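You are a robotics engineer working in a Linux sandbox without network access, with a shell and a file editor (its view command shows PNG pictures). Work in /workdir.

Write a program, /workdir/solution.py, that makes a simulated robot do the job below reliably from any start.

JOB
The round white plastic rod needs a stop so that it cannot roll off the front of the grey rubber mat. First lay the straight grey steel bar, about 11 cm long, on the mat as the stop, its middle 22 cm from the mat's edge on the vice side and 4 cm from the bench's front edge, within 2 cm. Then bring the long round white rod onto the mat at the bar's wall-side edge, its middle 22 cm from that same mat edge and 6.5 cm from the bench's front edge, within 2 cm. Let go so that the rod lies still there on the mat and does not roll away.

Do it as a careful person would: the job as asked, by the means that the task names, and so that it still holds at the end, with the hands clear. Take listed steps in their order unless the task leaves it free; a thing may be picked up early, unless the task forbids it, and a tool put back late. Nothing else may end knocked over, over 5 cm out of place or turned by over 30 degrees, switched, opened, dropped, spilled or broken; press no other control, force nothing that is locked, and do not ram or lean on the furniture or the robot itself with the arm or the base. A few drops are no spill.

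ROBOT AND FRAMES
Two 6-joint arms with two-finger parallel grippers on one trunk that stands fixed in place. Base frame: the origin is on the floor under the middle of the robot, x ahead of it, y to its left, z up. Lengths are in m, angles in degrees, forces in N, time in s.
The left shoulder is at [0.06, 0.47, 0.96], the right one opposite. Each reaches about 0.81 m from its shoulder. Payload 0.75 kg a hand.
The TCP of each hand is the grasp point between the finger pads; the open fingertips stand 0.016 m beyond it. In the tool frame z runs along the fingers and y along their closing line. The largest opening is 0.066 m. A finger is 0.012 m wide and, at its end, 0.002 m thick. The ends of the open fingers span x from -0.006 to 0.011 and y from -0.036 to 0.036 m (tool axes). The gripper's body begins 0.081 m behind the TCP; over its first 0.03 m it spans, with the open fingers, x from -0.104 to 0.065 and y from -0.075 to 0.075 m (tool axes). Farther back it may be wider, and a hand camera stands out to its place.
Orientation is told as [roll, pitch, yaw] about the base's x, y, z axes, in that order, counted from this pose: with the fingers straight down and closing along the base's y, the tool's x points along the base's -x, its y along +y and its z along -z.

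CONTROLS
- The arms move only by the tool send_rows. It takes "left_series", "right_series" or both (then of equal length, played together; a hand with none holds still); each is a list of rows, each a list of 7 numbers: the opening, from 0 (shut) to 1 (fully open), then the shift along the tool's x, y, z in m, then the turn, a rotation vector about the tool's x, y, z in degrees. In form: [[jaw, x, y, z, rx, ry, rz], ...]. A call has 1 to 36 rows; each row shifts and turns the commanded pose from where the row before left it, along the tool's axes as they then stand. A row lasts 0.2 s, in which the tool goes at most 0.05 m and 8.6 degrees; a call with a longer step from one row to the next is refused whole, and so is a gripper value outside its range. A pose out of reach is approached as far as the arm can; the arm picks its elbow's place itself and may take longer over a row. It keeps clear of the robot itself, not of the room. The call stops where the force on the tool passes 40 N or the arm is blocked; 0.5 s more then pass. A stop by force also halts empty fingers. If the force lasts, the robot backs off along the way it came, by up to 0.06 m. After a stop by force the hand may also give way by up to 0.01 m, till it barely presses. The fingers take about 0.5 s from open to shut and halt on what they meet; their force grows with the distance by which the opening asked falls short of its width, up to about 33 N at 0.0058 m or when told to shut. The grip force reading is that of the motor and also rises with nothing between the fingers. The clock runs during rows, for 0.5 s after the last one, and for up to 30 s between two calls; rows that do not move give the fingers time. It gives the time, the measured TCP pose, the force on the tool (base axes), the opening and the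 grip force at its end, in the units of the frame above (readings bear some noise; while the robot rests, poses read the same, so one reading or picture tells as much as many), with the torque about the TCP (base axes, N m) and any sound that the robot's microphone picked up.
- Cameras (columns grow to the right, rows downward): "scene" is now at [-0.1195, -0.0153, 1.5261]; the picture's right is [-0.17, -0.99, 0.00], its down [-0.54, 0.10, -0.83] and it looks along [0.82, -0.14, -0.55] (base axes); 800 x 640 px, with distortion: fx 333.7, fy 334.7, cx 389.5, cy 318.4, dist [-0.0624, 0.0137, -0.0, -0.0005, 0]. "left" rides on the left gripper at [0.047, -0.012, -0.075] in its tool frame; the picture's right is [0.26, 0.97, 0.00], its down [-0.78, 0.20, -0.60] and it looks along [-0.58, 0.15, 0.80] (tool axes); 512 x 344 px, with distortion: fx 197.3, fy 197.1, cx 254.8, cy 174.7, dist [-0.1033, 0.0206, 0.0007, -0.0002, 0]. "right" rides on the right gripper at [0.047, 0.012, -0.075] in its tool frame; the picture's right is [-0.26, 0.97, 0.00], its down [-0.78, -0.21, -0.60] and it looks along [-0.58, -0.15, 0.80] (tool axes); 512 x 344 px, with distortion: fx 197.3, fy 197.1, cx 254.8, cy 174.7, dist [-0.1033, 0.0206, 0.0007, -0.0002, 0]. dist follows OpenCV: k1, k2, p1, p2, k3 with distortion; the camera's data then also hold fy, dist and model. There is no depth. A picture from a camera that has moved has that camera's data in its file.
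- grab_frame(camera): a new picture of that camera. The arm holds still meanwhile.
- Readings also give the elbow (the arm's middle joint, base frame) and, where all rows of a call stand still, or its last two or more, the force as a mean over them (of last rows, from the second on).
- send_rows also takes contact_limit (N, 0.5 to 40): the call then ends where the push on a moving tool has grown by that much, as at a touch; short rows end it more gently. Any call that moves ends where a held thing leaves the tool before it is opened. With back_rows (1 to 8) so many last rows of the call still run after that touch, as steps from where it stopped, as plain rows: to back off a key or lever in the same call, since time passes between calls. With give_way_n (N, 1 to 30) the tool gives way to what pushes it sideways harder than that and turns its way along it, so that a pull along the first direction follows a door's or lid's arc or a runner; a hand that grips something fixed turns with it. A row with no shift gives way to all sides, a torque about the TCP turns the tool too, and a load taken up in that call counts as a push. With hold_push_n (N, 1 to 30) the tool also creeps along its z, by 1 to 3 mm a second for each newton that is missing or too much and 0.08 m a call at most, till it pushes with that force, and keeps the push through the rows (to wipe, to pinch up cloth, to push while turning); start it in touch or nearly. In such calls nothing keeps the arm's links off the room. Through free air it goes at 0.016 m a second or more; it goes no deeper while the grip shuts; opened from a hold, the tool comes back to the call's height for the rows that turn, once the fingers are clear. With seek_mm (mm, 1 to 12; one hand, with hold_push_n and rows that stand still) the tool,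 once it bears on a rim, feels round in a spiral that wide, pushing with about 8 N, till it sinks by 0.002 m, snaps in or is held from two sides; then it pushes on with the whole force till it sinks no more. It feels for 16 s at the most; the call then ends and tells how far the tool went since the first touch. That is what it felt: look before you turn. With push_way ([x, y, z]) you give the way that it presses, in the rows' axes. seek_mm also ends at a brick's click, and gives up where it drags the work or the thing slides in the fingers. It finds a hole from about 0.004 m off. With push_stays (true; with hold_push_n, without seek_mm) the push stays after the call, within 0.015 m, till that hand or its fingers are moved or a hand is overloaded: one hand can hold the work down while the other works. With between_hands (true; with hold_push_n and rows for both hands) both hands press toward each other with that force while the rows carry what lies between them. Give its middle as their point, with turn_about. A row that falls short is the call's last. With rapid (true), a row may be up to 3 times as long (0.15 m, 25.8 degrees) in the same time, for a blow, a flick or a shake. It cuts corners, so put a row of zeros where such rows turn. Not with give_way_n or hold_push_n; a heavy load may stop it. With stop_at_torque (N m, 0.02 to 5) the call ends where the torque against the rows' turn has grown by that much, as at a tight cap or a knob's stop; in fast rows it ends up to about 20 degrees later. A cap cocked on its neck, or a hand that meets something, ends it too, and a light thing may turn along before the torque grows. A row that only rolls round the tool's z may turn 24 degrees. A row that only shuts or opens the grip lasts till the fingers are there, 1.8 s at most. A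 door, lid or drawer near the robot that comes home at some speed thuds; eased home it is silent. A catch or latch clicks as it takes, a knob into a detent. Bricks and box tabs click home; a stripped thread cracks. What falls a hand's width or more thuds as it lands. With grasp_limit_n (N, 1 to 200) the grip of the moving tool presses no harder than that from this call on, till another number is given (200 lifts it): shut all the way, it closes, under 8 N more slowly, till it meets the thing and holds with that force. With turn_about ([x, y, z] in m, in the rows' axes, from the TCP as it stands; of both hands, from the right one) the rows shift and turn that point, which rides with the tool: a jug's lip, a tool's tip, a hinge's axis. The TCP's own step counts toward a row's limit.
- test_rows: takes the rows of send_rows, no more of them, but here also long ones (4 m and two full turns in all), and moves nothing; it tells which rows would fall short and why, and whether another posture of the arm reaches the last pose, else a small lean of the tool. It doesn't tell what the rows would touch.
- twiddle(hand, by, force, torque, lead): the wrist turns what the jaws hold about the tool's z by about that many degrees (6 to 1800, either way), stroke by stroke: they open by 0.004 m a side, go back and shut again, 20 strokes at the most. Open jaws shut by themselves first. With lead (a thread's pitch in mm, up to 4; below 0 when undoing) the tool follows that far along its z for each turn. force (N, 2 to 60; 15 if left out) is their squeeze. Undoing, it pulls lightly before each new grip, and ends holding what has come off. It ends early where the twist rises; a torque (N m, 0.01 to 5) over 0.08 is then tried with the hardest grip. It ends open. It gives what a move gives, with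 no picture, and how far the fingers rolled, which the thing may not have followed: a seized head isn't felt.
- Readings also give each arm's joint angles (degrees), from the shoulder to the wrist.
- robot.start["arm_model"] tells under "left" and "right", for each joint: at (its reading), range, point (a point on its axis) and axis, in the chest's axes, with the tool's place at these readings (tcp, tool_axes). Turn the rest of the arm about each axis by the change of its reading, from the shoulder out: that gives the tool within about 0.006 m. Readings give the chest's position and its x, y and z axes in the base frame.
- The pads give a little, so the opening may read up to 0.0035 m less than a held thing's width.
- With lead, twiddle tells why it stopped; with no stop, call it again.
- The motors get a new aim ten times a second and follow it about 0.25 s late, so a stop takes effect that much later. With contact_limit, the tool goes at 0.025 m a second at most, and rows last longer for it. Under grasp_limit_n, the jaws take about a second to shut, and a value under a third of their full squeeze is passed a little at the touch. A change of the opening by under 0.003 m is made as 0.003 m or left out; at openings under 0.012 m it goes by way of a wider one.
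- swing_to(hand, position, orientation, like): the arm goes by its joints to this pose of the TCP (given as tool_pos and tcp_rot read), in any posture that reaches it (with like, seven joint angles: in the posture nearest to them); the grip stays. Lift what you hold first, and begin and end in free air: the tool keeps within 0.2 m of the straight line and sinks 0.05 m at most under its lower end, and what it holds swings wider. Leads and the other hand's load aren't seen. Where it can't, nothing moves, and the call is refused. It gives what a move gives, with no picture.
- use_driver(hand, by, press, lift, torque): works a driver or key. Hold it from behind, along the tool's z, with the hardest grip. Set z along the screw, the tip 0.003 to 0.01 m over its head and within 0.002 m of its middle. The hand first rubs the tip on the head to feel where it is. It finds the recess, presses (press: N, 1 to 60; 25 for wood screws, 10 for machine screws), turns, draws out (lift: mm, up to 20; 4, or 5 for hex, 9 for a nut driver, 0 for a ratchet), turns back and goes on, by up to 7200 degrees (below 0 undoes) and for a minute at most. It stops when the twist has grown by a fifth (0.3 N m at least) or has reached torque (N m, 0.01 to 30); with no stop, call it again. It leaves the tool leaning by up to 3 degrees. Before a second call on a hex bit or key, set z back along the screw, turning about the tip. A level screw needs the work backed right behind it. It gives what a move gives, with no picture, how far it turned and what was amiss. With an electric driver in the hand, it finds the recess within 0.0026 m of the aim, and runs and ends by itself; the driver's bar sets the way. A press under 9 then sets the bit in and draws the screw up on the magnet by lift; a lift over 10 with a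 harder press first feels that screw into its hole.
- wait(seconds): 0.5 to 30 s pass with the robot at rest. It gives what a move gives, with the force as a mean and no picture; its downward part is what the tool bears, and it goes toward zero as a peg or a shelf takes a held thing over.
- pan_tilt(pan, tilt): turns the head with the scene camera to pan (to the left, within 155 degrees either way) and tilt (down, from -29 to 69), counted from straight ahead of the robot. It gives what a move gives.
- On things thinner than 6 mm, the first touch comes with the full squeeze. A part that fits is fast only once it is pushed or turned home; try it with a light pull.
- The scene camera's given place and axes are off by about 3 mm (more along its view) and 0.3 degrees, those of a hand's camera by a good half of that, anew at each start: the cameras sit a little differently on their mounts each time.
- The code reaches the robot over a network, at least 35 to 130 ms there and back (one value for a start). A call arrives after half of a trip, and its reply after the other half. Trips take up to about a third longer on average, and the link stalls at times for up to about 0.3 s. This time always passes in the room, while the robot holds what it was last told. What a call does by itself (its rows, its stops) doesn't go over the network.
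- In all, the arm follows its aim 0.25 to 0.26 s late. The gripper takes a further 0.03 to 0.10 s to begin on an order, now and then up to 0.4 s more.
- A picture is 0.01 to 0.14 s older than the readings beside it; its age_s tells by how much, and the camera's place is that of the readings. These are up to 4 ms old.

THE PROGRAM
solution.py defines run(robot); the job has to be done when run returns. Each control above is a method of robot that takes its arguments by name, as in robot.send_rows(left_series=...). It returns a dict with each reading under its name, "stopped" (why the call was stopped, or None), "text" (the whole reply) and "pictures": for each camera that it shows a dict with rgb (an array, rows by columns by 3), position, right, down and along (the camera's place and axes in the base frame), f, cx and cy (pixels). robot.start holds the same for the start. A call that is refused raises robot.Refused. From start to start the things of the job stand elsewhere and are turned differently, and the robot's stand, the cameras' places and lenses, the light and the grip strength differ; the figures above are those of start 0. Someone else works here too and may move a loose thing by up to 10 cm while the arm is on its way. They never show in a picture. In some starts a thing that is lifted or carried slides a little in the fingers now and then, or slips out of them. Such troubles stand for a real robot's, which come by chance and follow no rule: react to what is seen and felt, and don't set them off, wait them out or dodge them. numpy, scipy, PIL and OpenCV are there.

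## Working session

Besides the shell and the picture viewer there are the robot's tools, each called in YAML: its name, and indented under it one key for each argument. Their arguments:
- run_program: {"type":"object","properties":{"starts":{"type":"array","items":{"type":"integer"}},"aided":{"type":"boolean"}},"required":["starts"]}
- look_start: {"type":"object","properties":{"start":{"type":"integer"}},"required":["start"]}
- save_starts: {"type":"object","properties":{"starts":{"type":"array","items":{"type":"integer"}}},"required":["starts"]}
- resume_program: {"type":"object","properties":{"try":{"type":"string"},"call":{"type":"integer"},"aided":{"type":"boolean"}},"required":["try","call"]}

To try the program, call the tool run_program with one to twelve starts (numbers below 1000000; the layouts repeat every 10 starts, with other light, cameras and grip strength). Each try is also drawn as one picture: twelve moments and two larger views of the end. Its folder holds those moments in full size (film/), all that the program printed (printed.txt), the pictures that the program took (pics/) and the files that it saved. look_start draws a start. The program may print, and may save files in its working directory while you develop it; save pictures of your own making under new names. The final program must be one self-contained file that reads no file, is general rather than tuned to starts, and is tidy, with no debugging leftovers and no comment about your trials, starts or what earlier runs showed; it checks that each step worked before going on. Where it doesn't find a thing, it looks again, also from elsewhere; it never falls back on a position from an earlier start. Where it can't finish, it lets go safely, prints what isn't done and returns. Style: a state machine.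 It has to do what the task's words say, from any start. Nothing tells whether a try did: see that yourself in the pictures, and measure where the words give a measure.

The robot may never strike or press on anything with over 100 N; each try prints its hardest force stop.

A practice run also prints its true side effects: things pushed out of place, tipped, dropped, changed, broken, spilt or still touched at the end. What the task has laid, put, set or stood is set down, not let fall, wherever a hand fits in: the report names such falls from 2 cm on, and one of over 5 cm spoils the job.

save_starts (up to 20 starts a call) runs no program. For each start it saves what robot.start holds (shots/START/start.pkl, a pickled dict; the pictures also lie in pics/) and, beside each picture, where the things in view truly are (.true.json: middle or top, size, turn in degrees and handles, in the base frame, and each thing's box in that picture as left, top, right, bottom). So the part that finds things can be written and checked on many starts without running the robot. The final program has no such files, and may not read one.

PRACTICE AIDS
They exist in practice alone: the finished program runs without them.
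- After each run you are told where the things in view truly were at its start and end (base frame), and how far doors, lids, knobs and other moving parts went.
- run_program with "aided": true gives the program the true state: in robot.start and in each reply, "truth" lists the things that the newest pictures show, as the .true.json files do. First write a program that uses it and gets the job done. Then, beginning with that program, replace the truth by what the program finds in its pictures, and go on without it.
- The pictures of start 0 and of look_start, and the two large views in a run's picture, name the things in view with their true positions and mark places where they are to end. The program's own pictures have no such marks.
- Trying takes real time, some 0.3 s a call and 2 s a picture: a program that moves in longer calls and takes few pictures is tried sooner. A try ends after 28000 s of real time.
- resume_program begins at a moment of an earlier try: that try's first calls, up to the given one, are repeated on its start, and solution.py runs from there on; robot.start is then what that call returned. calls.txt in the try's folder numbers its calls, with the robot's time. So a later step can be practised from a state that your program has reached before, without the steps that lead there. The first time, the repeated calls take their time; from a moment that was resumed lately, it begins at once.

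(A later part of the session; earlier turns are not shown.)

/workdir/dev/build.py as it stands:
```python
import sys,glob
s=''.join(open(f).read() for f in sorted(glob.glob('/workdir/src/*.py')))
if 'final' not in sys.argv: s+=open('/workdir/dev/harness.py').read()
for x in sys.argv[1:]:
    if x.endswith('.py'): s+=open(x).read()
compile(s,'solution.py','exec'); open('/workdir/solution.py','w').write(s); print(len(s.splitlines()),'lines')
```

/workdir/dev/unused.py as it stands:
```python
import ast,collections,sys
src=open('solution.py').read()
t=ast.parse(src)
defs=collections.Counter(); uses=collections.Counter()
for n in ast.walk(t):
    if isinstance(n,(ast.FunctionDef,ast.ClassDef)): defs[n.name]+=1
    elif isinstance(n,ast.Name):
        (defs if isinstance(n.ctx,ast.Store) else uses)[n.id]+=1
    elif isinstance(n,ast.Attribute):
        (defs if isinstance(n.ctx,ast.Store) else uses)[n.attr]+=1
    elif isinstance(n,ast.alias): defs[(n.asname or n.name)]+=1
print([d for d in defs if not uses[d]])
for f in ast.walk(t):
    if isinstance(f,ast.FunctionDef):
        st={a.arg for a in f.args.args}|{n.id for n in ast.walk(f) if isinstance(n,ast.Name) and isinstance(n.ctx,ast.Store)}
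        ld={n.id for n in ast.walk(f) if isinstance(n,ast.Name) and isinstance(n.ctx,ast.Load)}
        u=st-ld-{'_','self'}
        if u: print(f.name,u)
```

```bash
cd /workdir && cat src/f_job.py; cat dev/harness.py
```

```text
# ---------------------------------------------------------------- the job

# Heights above the grasp.
SEARCH_LOOK = 0.130
FAR_LOOK = 0.090
NEAR_LOOK = 0.040
LIFT = 0.027
DRAW = 0.012

# How far below the bar's top the soft arm is aimed, which makes it press with a few newtons.
PRESS_DEPTH = 0.016

# The (u, v) over which a hand looks for a missing thing.
SEARCH_SPOTS = ((0.08, 0.12), (0.16, 0.12), (0.08, 0.0), (0.08, -0.12), (0.08, -0.24))

# How far from its goal a thing may be seen. As the rod's place follows from the bar's, the bar is allowed less
# until the rod's turn comes, though a step more each time that it is laid.
TOLERANCE = 0.015
TOLERANCE_STEP = 0.003

# From the bar's middle to the rod's: with a finger between them, the most that the open hand spans, and at the end.
ROD_LAID = 0.0295
ROD_SPANNED = 0.0355
ROD_SNUG = 0.0235


class State(Enum):
    STOW = auto()
    SURVEY = auto()
    SEARCH = auto()
    PLAN = auto()
    FETCH = auto()
    APPROACH = auto()
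    GRASP = auto()
    CARRY = auto()
    LINE_UP = auto()
    SET_DOWN = auto()
    RELEASE = auto()
    SNUG = auto()
    WATCH = auto()
    RECOVER = auto()
    GIVE_UP = auto()
    DONE = auto()


class Job:
    """Each state is a method that returns the next state. A Setback leads to RECOVER and a fresh survey."""
    MOST_PLANS = 30
    MOST_SETBACKS = 20
    TROUBLES = (Setback, ValueError, cv2.error)

    def __init__(self, robot):
        self.rig = Rig(robot)
        self.arms = {side: Arm(self.rig, side) for side in SIGN}
        self.head = np.array(robot.start["pictures"]["scene"]["position"])
        self.bench = self.obstacles = None
        self.places = {BAR: None, ROD: None}
        self.rod_from_bar = None
        self.bar_tolerance = TOLERANCE_STEP
        self.plans = self.setbacks = 0
        self.thing = self.planner = self.move = self.arm = self.grip = self.grasp_pose = self.put_pose = None
        self.trouble = ""

    def run(self):
        state = State.STOW
        while state is not State.DONE:
            try:
                state = getattr(self, state.name.lower())()
            except self.TROUBLES as setback:
                self.setbacks += 1
                self.trouble = str(setback)
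                print(f"{state.name}: {setback}")
                state = State.RECOVER if self.setbacks < self.MOST_SETBACKS else State.GIVE_UP

    # ---- looking

    def head_view(self, point, aside, lower):
        x, y, z = point - self.head
        self.rig.do("pan_tilt", pan=float(np.degrees(np.arctan2(y, x)) * 0.8 + aside),
                    tilt=float(np.clip(np.degrees(np.arctan2(-z, np.hypot(x, y))) + lower, 30, 66)))
        return self.rig.view("scene")

    @staticmethod
    def sight(view, thing, expected, along, across, turn):
        """Where a hand's camera sees a thing, in the terms of that arm's readings."""
        place = Outline(view, thing, expected, FROM_HAND).fit(along, across, turn)
        if place.score < 0.3:
            raise Setback(f"the hand's camera does not find the {thing.name} where it was")
        return replace(place, middle=np.r_[place.middle[:2], expected.middle[2]])

    def sight_pair(self, bar, reach):
        """The bar near this place, and the way from its middle to the rod that was laid behind it."""
        view = self.arm.view()
        bar = self.sight(view, BAR, bar, 2 * reach, reach, 0.1)
        view.hide(bar.corners(BAR), 0)
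        expected = Place(bar.middle + ROD_LAID * self.wallward(bar) + UP * (ROD.height - BAR.height) / 2, bar.angle)
        return bar, self.sight(view, ROD, expected, 0.02, 0.016, 0.14).middle - bar.middle

    def wallward(self, place):
        """The direction across a place that leads to the wall."""
        return place.across * np.sign(place.across @ heading(self.bench.angle))

    def goal(self, thing):
        return self.bench.place(thing, *thing.goal)

    def planner_for(self, thing):
        return Planner(self.obstacles, self.arms, thing, self.places)

    def is_placed(self, thing):
        place, bar = self.places[thing], self.places[BAR]
        if place is None or bar is None:
            return False
        off = np.linalg.norm(self.bench.coordinates(place.middle)[:2] - thing.goal)
        if thing is BAR:
            parallel_to, in_place = self.goal(BAR), off < self.bar_tolerance
        else:
            behind = (place.middle - bar.middle) @ self.wallward(bar)
            parallel_to, in_place = bar, off < TOLERANCE and 0.012 < behind < ROD_SPANNED
        return in_place and abs(line_turn(place.angle - parallel_to.angle)) < np.radians(8)

    @property
    def leads_to_goal(self):
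        return np.allclose(self.move.target.middle, self.goal(self.thing).middle)

    @property
    def is_final_move(self):
        return self.thing is ROD and self.leads_to_goal

    # ---- moving

    def reach_over(self, pose, height):
        """From above, to where the hand's camera has the whole of a thing in view."""
        self.arm.parked = False
        self.arm.move(self.arm.within_reach(pose.at_height(TRANSIT_Z), 0.015), pace=0.04)
        self.hover(pose, height)

    def hover(self, pose, height):
        lookout = pose.shifted(height * UP + 0.015 * pose.axes[:, 0] * [1, 1, 0])
        self.arm.move(self.arm.within_reach(lookout, 0.005))

    def check_hold(self):
        if not self.arm.holds(self.thing):
            raise Setback(f"the {self.thing.name} is not in the fingers")

    def lift(self, pose, stretch):
        """An arm that does not get the bar up at a long stretch is given a shorter one from then on."""
        try:
            self.arm.settle(pose, 0.004)
        except Setback:
            if self.arm.holds(BAR) and stretch > 0.55:
                self.arm.lifting_reach = min(self.arm.lifting_reach, stretch - 0.007)
            raise
        self.check_hold()

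    def let_go(self):
        """Open a little and rise straight, so that no finger drags the thing or its neighbour."""
        self.arm.set_opening(self.arm.opening + (0.007 if self.thing is ROD else 0.012))
        self.arm.rise(0.035)

    def make_free(self):
        """Set down what is still held, and get the fingers clear."""
        arm = self.arm
        if arm is None or arm.parked:
            return
        if self.thing and arm.holds(self.thing):
            arm.lower_to_touch(arm.pose.at_height(BENCH_Z - 0.01))
            self.let_go()
        elif arm.pose.position[2] < MAT_Z + 0.06:
            arm.rise(0.03)

    def park_arms(self):
        for arm in self.arms.values():
            arm.park()

    def carrying_height(self, passed):
        """How far above its height on the wood the thing goes through these places."""
        planner, source = self.planner, self.move.source
        if not self.move.pick.can_lift(self.thing):
            return self.bench.surface(source.middle) - BENCH_Z + DRAW
        if all(planner.gap(place) > 0.008 for place in passed):
            return LIFT
        return max(LIFT, planner.neighbour.middle[2] + other_than(self.thing).height / 2 - BENCH_Z + 0.015)

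    # ---- the states

    def stow(self):
        self.park_arms()
        return State.SURVEY

    def survey(self):
        """With the head's camera, from up to three directions."""
        self.places = {BAR: None, ROD: None}
        for aside, lower in ((0, 0), (20, 8), (-20, -8)):
            if self.bench is None:
                self.bench = find_bench(self.head_view(np.array([0.4, 0.0, BENCH_Z]), 2 * aside, lower))
            if self.bench is None:
                continue
            view = self.head_view(self.bench.corner, aside, lower)
            bench = find_bench(view)
            if bench is None:
                continue
            self.bench, self.obstacles = bench, Obstacles(view, bench)
            bar = find_thing(view, bench, self.obstacles.vice, BAR) or self.places[BAR]
            rod = find_thing(view, bench, self.obstacles.vice, ROD, behind=bar) or self.places[ROD]
            if bar and self.rod_from_bar is not None and (rod is None or rod.score < 1.5):
                rod = Place(bar.middle + self.rod_from_bar, bar.angle)
            self.places = {BAR: bar, ROD: rod}
            if bar and rod:
                return State.PLAN
        if self.obstacles is None:
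            raise Setback("the bench's front edge and the mat are not found")
        return State.SEARCH

    def search(self):
        """What the head's camera misses may lie behind something, so a hand's camera looks from above."""
        for thing in (BAR, ROD):
            beside = self.places[other_than(thing)]
            spots = [self.bench.place(thing, *spot) for spot in SEARCH_SPOTS]
            if beside:
                spots.insert(0, self.bench.place(thing, *self.bench.coordinates(beside.middle)[:2]))
            for spot in spots:
                self.places[thing] = self.places[thing] or self.look_around(thing, spot)
        self.park_arms()
        return State.PLAN

    def look_around(self, thing, spot):
        grips = [Grip(side, lean, 0.0, 0.0) for side in SIGN for lean in Planner.LEANS]
        grip = self.planner_for(thing).easiest(grips, spot)[1]
        if grip is None:
            return None
        if self.arm is not self.arms[grip.side]:
            self.park_arms()
        self.arm, spot = self.arms[grip.side], grip.facing(spot)
        self.reach_over(grip.pose(thing, spot), SEARCH_LOOK)
        view, error = self.arm.view(), np.zeros(3)
        other, beside = other_than(thing), self.places[other_than(thing)]
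        if beside and np.linalg.norm(beside.middle - spot.middle) < 0.08:
            seen = self.sight(view, other, beside, 0.04, 0.025, 0.1)
            view.hide(seen.corners(other), 1)
            error = seen.middle - beside.middle
        found = Outline(view, thing, spot, FROM_HAND).fit(0.07, 0.09, 0.6)
        u, v, _ = self.bench.coordinates(found.middle - error)
        found = replace(self.bench.place(thing, u, v), angle=found.angle, score=found.score)
        return found if found.score > 0.6 and u > 0 and self.obstacles.clearance(found.middle[None]) > 0.003 else None

    def plan(self):
        thing = self.thing = next((thing for thing in (BAR, ROD) if not self.is_placed(thing)), None)
        if thing is None:
            print("Done: the bar lies on the mat as the stop, and the rod lies still at its wall side.")
            return State.DONE
        self.plans += 1
        if self.plans > self.MOST_PLANS or self.places[thing] is None:
            self.trouble = f"the {thing.name} is not found" if self.places[thing] is None else "too many attempts"
            return State.GIVE_UP
        if thing is ROD:
            self.bar_tolerance = TOLERANCE
        self.rod_from_bar = None
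        self.planner = self.planner_for(thing)
        self.move = self.planner.first_move(self.places[thing], self.goal(thing))
        if self.move is None:
            raise Setback(f"no hand can safely take the {thing.name} where it lies")
        self.arm = self.arms[self.move.pick.side]
        return State.FETCH if isinstance(self.move.pick, Hook) else State.APPROACH

    def fetch(self):
        """Hook a bar that no grip reaches, and draw it nearer. The next survey shows how far it came."""
        arm, move, hook = self.arm, self.move, self.move.pick
        arm.set_opening(0.0)
        self.reach_over(hook.pose(BAR, move.source), FAR_LOOK)
        seen = self.sight(arm.view(), BAR, move.source, 0.025, 0.02, 0.15)
        for _ in range(2):
            arm.settle(hook.pose(BAR, seen).shifted(NEAR_LOOK * UP), 0.003)
            seen = self.sight(arm.view(), BAR, seen, 0.015, 0.012, 0.08)
        arm.touch_down(hook.pose(BAR, seen))
        pressing = arm.pose.shifted(-PRESS_DEPTH * UP)
        arm.slide([pressing, pressing.shifted(move.target.middle - move.source.middle)])
        arm.rise(0.035)
        return State.STOW

    def approach(self):
        """Look again and again on the way down, until the thing has kept its place between two near looks."""
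        arm, thing, grip, source = self.arm, self.thing, self.move.pick, self.move.source
        self.reach_over(grip.pose(thing, source), FAR_LOOK)
        first = seen = self.sight(arm.view(), thing, source, 0.05, 0.03, 0.15)
        if np.linalg.norm(first.middle - source.middle) > 0.035:
            raise Setback(f"the {thing.name} is no longer where it was")
        finger = 0.010 if thing is ROD else 0.004
        room = min((self.planner.gap(source) - finger) / 2,
                   Planner.FINGER_ROOM + self.planner.clearance(arm, grip.pose(thing, source)))
        arm.set_opening(thing.width + 2 * np.clip(room, 0.0035, 0.008))
        for look in range(5):
            arm.settle(grip.pose(thing, seen).shifted(NEAR_LOOK * UP), 0.003)
            before, seen = seen, self.sight(arm.view(), thing, seen, 0.03, 0.012, 0.08)
            along, across = (seen.middle - first.middle) @ np.array([seen.axis, seen.across]).T
            if abs(across) > 0.012 or (thing is BAR and abs(along) > 0.02):
                raise Setback(f"the {thing.name} is no longer where it was")
            if thing is ROD:  # Its ends are out of view from this near.
                seen = replace(seen, middle=seen.middle - along * seen.axis)
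            if look and abs((seen.middle - before.middle) @ seen.across) < 0.002:
                self.grasp_pose = grip.pose(thing, seen)
                return State.GRASP
        raise Setback(f"the {thing.name} does not lie still")

    def grasp(self):
        """In a steep grip one finger rests on the bench first. The other gets lower once they are nearly shut."""
        self.arm.touch_down(self.grasp_pose)
        if self.move.pick.is_steep:
            self.arm.set_opening(np.hypot(self.thing.width, self.thing.height) + 0.002)
            self.arm.lower_to_touch(self.grasp_pose.shifted(-0.025 * UP))
        self.arm.set_opening(0.0)
        self.check_hold()
        return State.CARRY

    def carry(self):
        """Low over the bench, so that a slip does no harm."""
        arm, thing, move = self.arm, self.thing, self.move
        held, planned, across = arm.pose, move.pick.pose(thing, move.source), move.source.across
        misreading = held.position - planned.position - across * ((held.position - self.grasp_pose.position) @ across)
        twist = turn_about_up(planned.offset_to(self.grasp_pose)[5])

        def holding_at(grip, place):
            pose = grip.pose(thing, place)
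            return Pose(pose.position + misreading, twist @ pose.axes)

        def path(lift, spacing):
            poses = [held.at_height(on_wood + lift)]
            for grip, place in stops[:-1] if self.is_final_move else stops:
                waypoint = holding_at(grip, place).at_height(on_wood + lift)
                if np.linalg.norm(poses[-1].offset_to(waypoint)) > 0.005:
                    poses += poses[-1].line_to(waypoint, spacing, 0.5)
            return [arm.within_reach(pose, 0.006) for pose in poses]

        self.put_pose = holding_at(move.put, move.target)
        route = self.planner.route(move.source, move.target)
        stops = [(move.pick, place) for place in route[:-2]] + [(move.put, place) for place in route[-2:]]
        on_wood = max(held.position[2], planned.position[2]) - self.bench.surface(move.source.middle) + BENCH_Z
        passed = [replace(move.target, middle=move.source.middle + pose.position - held.position)
                  for pose in path(LIFT, 0.01)]
        lifted, *onward = path(self.carrying_height(passed), 0.07)
        self.lift(lifted, arm.stretch(planned))
        for pose in onward:
            arm.move(pose, pace=0.012)
            self.check_hold()
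        return State.LINE_UP if self.is_final_move else State.SET_DOWN

    def line_up(self):
        """The head's camera shows where the rod sits in the fingers, and the hand's camera where the bar lies."""
        arm, move = self.arm, self.move
        still_to_go = self.put_pose.position - arm.pose.position
        expected = replace(move.target, middle=move.target.middle - still_to_go)
        seen = Outline(arm.view("scene"), ROD, expected, HELD).fit(0.04, 0.012, 0.08)
        if seen.score > 0.55:
            self.put_pose = self.put_pose.shifted(expected.axis * ((expected.middle - seen.middle) @ expected.axis))

        misreading = self.put_pose.position - move.put.pose(ROD, move.target).position
        bar = replace(move.put.facing(self.places[BAR]), middle=self.places[BAR].middle + misreading)
        abreast = -move.put.offset * move.target.axis
        if move.put.offset:
            arm.move(arm.pose.shifted(abreast), pace=0.012)
        for _ in range(2):
            view = arm.view()
            view.hide(arm.held_corners(ROD, move.put.lean), 3)
            bar = self.sight(view, BAR, bar, 0.03, 0.014, 0.1)
            back, rod = self.wallward(bar), move.target.middle + misreading
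            rod = rod + back * (ROD_LAID - (rod - bar.middle) @ back)
            self.put_pose = move.put.pose(ROD, Place(rod, bar.angle))
            arm.settle(self.put_pose.shifted(0.020 * UP + abreast), 0.002)
            self.check_hold()
        return State.SET_DOWN

    def set_down(self):
        self.arm.touch_down(self.put_pose)
        self.check_hold()
        return State.RELEASE

    def release(self):
        self.let_go()
        if self.thing is BAR and self.leads_to_goal:
            self.bar_tolerance = min(self.bar_tolerance + TOLERANCE_STEP, TOLERANCE)
        return State.SNUG if self.is_final_move else State.STOW

    def spanning(self, bar, centre):
        """The open hand over both things, its middle this far behind the bar's."""
        return self.grip.pose(BAR, replace(bar, middle=bar.middle + centre * self.wallward(bar)))

    def snug(self):
        """A finger needed room between the two, so the open hand now spans both and eases the rod up to the bar."""
        arm, bar = self.arm, self.move.put.facing(self.places[BAR])
        rear_finger_lower = np.radians(-3) * (bar.across @ self.wallward(bar))
        grips = [Grip(arm.side, lean, 0.0, rear_finger_lower) for lean in Planner.LEANS]
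        self.grip = self.planner_for(BAR).easiest(grips, bar)[1] or self.move.put
        arm.set_opening(FULL_OPENING)
        self.hover(self.spanning(bar, 0.008), FAR_LOOK)
        bar, _ = self.sight_pair(bar, 0.02)
        for _ in range(3):
            arm.settle(self.spanning(bar, 0.008).shifted(NEAR_LOOK * UP), 0.003)
            bar, to_rod = self.sight_pair(bar, 0.01)
            behind = to_rod @ self.wallward(bar)
            if not ROD_SNUG + 0.003 < behind < ROD_SPANNED:
                break
            front, rear = -BAR.width / 2 - 0.001, ROD_SNUG + ROD.width / 2
            centre = max((front + rear) / 2, behind + ROD.width / 2 + 0.004 - FULL_OPENING / 2)
            arm.touch_down(self.spanning(bar, centre))
            arm.ease_opening(2 * (centre - front))
            arm.set_opening(FULL_OPENING - 0.008)
            arm.rise(0.035)
            arm.set_opening(FULL_OPENING)
        self.hover(self.spanning(bar, 0.008), FAR_LOOK)
        return State.WATCH

    def watch(self):
        """The rod has to keep its place. The bar may hide it from the head's camera, so that place is kept in mind."""
        bar, before = self.sight_pair(self.grip.facing(self.places[BAR]), 0.02)
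        self.rig.do("wait", seconds=2.0)
        bar, after = self.sight_pair(bar, 0.005)
        if abs((after - before) @ bar.across) > 0.001:
            raise Setback("the white rod is not at rest")
        self.rod_from_bar = after
        return State.STOW

    def recover(self):
        self.make_free()
        return State.STOW

    def give_up(self):
        try:
            self.make_free()
            self.park_arms()
        except self.TROUBLES as setback:
            print(f"The hands could not be stowed: {setback}")
        undone = " and the ".join(thing.name for thing in (BAR, ROD) if not self.is_placed(thing))
        print(f"Not done: laying the {undone} ({self.trouble})." if undone else f"Not confirmed: {self.trouble}.")
        return State.DONE


def run(robot):
    Job(robot).run()


# ======== development harness (not in the final program)
import pickle as _pickle, traceback as _tb
_LOG = []
_EV = []
class _Spy:
    def __init__(s, robot):
        s._r = robot; s.start = robot.start if 'scene' in robot.start.get('pictures', {}) else dict(robot.start, pictures={'scene': {'position': [-.12, 0, 1.526]}}); s.Refused = robot.Refused; _LOG.append(('start', {}, robot.start))
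    def __getattr__(s, n):
        def f(**k):
            o = getattr(s._r, n)(**k); _LOG.append((n, k, o)); return o
        return f
def _ev(kind, **k): _EV.append(dict(kind=kind, i=len(_LOG) - 1, **k))
def _pl(p): return None if p is None else (np.array(p.middle), float(p.angle), float(p.score))
_vinit = View.__init__
def _vi(s, picture): _vinit(s, picture); s.index = len(_LOG) - 1
View.__init__ = _vi
_fit = Outline.fit
_frames = Outline.frames
def _fr(s, g): s.guess = g[0]; return _frames(s, g)
Outline.frames = _fr
def _f(s, *a, **k):
    p = _fit(s, *a, **k)
    _ev('fit', view=s.view.index, thing=s.thing.name, guess=s.guess, place=_pl(p), expected=_pl(s.expected),
        px=[s.view.project(np.linspace(e[0][0], e[1][0], 12)) for e in s.edges(s.guess[None])], clear=np.packbits(s.view.clear > 0))
    return p
Outline.fit = _f
_move = Arm.move
def _m(s, goal, *a, **k):
    q0 = s.angles_for(s.pose); l0 = s.angles_for(s.aim) - q0; p0 = s.pose.position
    try: _move(s, goal, *a, **k)
    finally:
        q1 = s.angles_for(s.pose); g = s.within_reach(goal)
        _ev('move', side=s.side, q0=q0, l0=l0, q1=q1, l1=s.angles_for(s.aim) - q1, qt=s.angles_for(g), p0=p0, p1=s.pose.position,
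            err=g.offset_to(s.pose), J=s.forward(q1)[1], free=k.get('free', True), learned=s.learned.copy(), jaw=s.jaw, w=s.opening, F=s.read('contact_force'))
Arm.move = _m
def _wrap(name):
    fn = getattr(Job, name)
    def g(s):
        _ev('state', name=name)
        r = fn(s)
        if name == 'survey' and s.bench is not None:
            _ev('survey', corner=s.bench.corner, angle=s.bench.angle,  places={t.name: _pl(p) for t, p in s.places.items()})
        if name == 'plan' and r in (State.APPROACH, State.FETCH):
            m = s.move; _ev('plan', text='%s %s off %.2f lean %.0f tilt %.0f %.0f to %s' % (s.thing.name, m.pick.side, m.pick.offset, *np.degrees([m.pick.lean, m.pick.tilt, m.put.tilt]), s.bench.coordinates(m.target.middle)[:2].round(3)))
        return r
    setattr(Job, name, g)
for _s in State:
    if _s is not State.DONE: _wrap(_s.name.lower())
_print = print
def print(*a): _ev('print', text=' '.join(map(str, a))); _print(*a)
def run(robot):
    try: Job(_Spy(robot)).run()
    finally:
        _pickle.dump(_LOG, open('log.pkl', 'wb')); _pickle.dump(_EV, open('ev.pkl', 'wb'))
```

```bash
cd /workdir && python dev/build.py final && awk 'length>120' solution.py; python dev/unused.py; grep -n -i -E "pickle|open\(|harness|start [0-9]|trial|debug|truth" solution.py; md5sum solution.py; cp solution.py dev/final_7a.py; ls runs | tail -3
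```

```text
1437 lines
['__init__', 'stow', 'survey', 'search', 'plan', 'approach', 'grasp', 'line_up', 'set_down', 'release', 'snug', 'watch', 'recover', 'give_up', '_']
reach {'thing'}
dab7af0f5cb373bec7d19a5be2ec99a5  solution.py
021_start49
021_start69
021_start79
```

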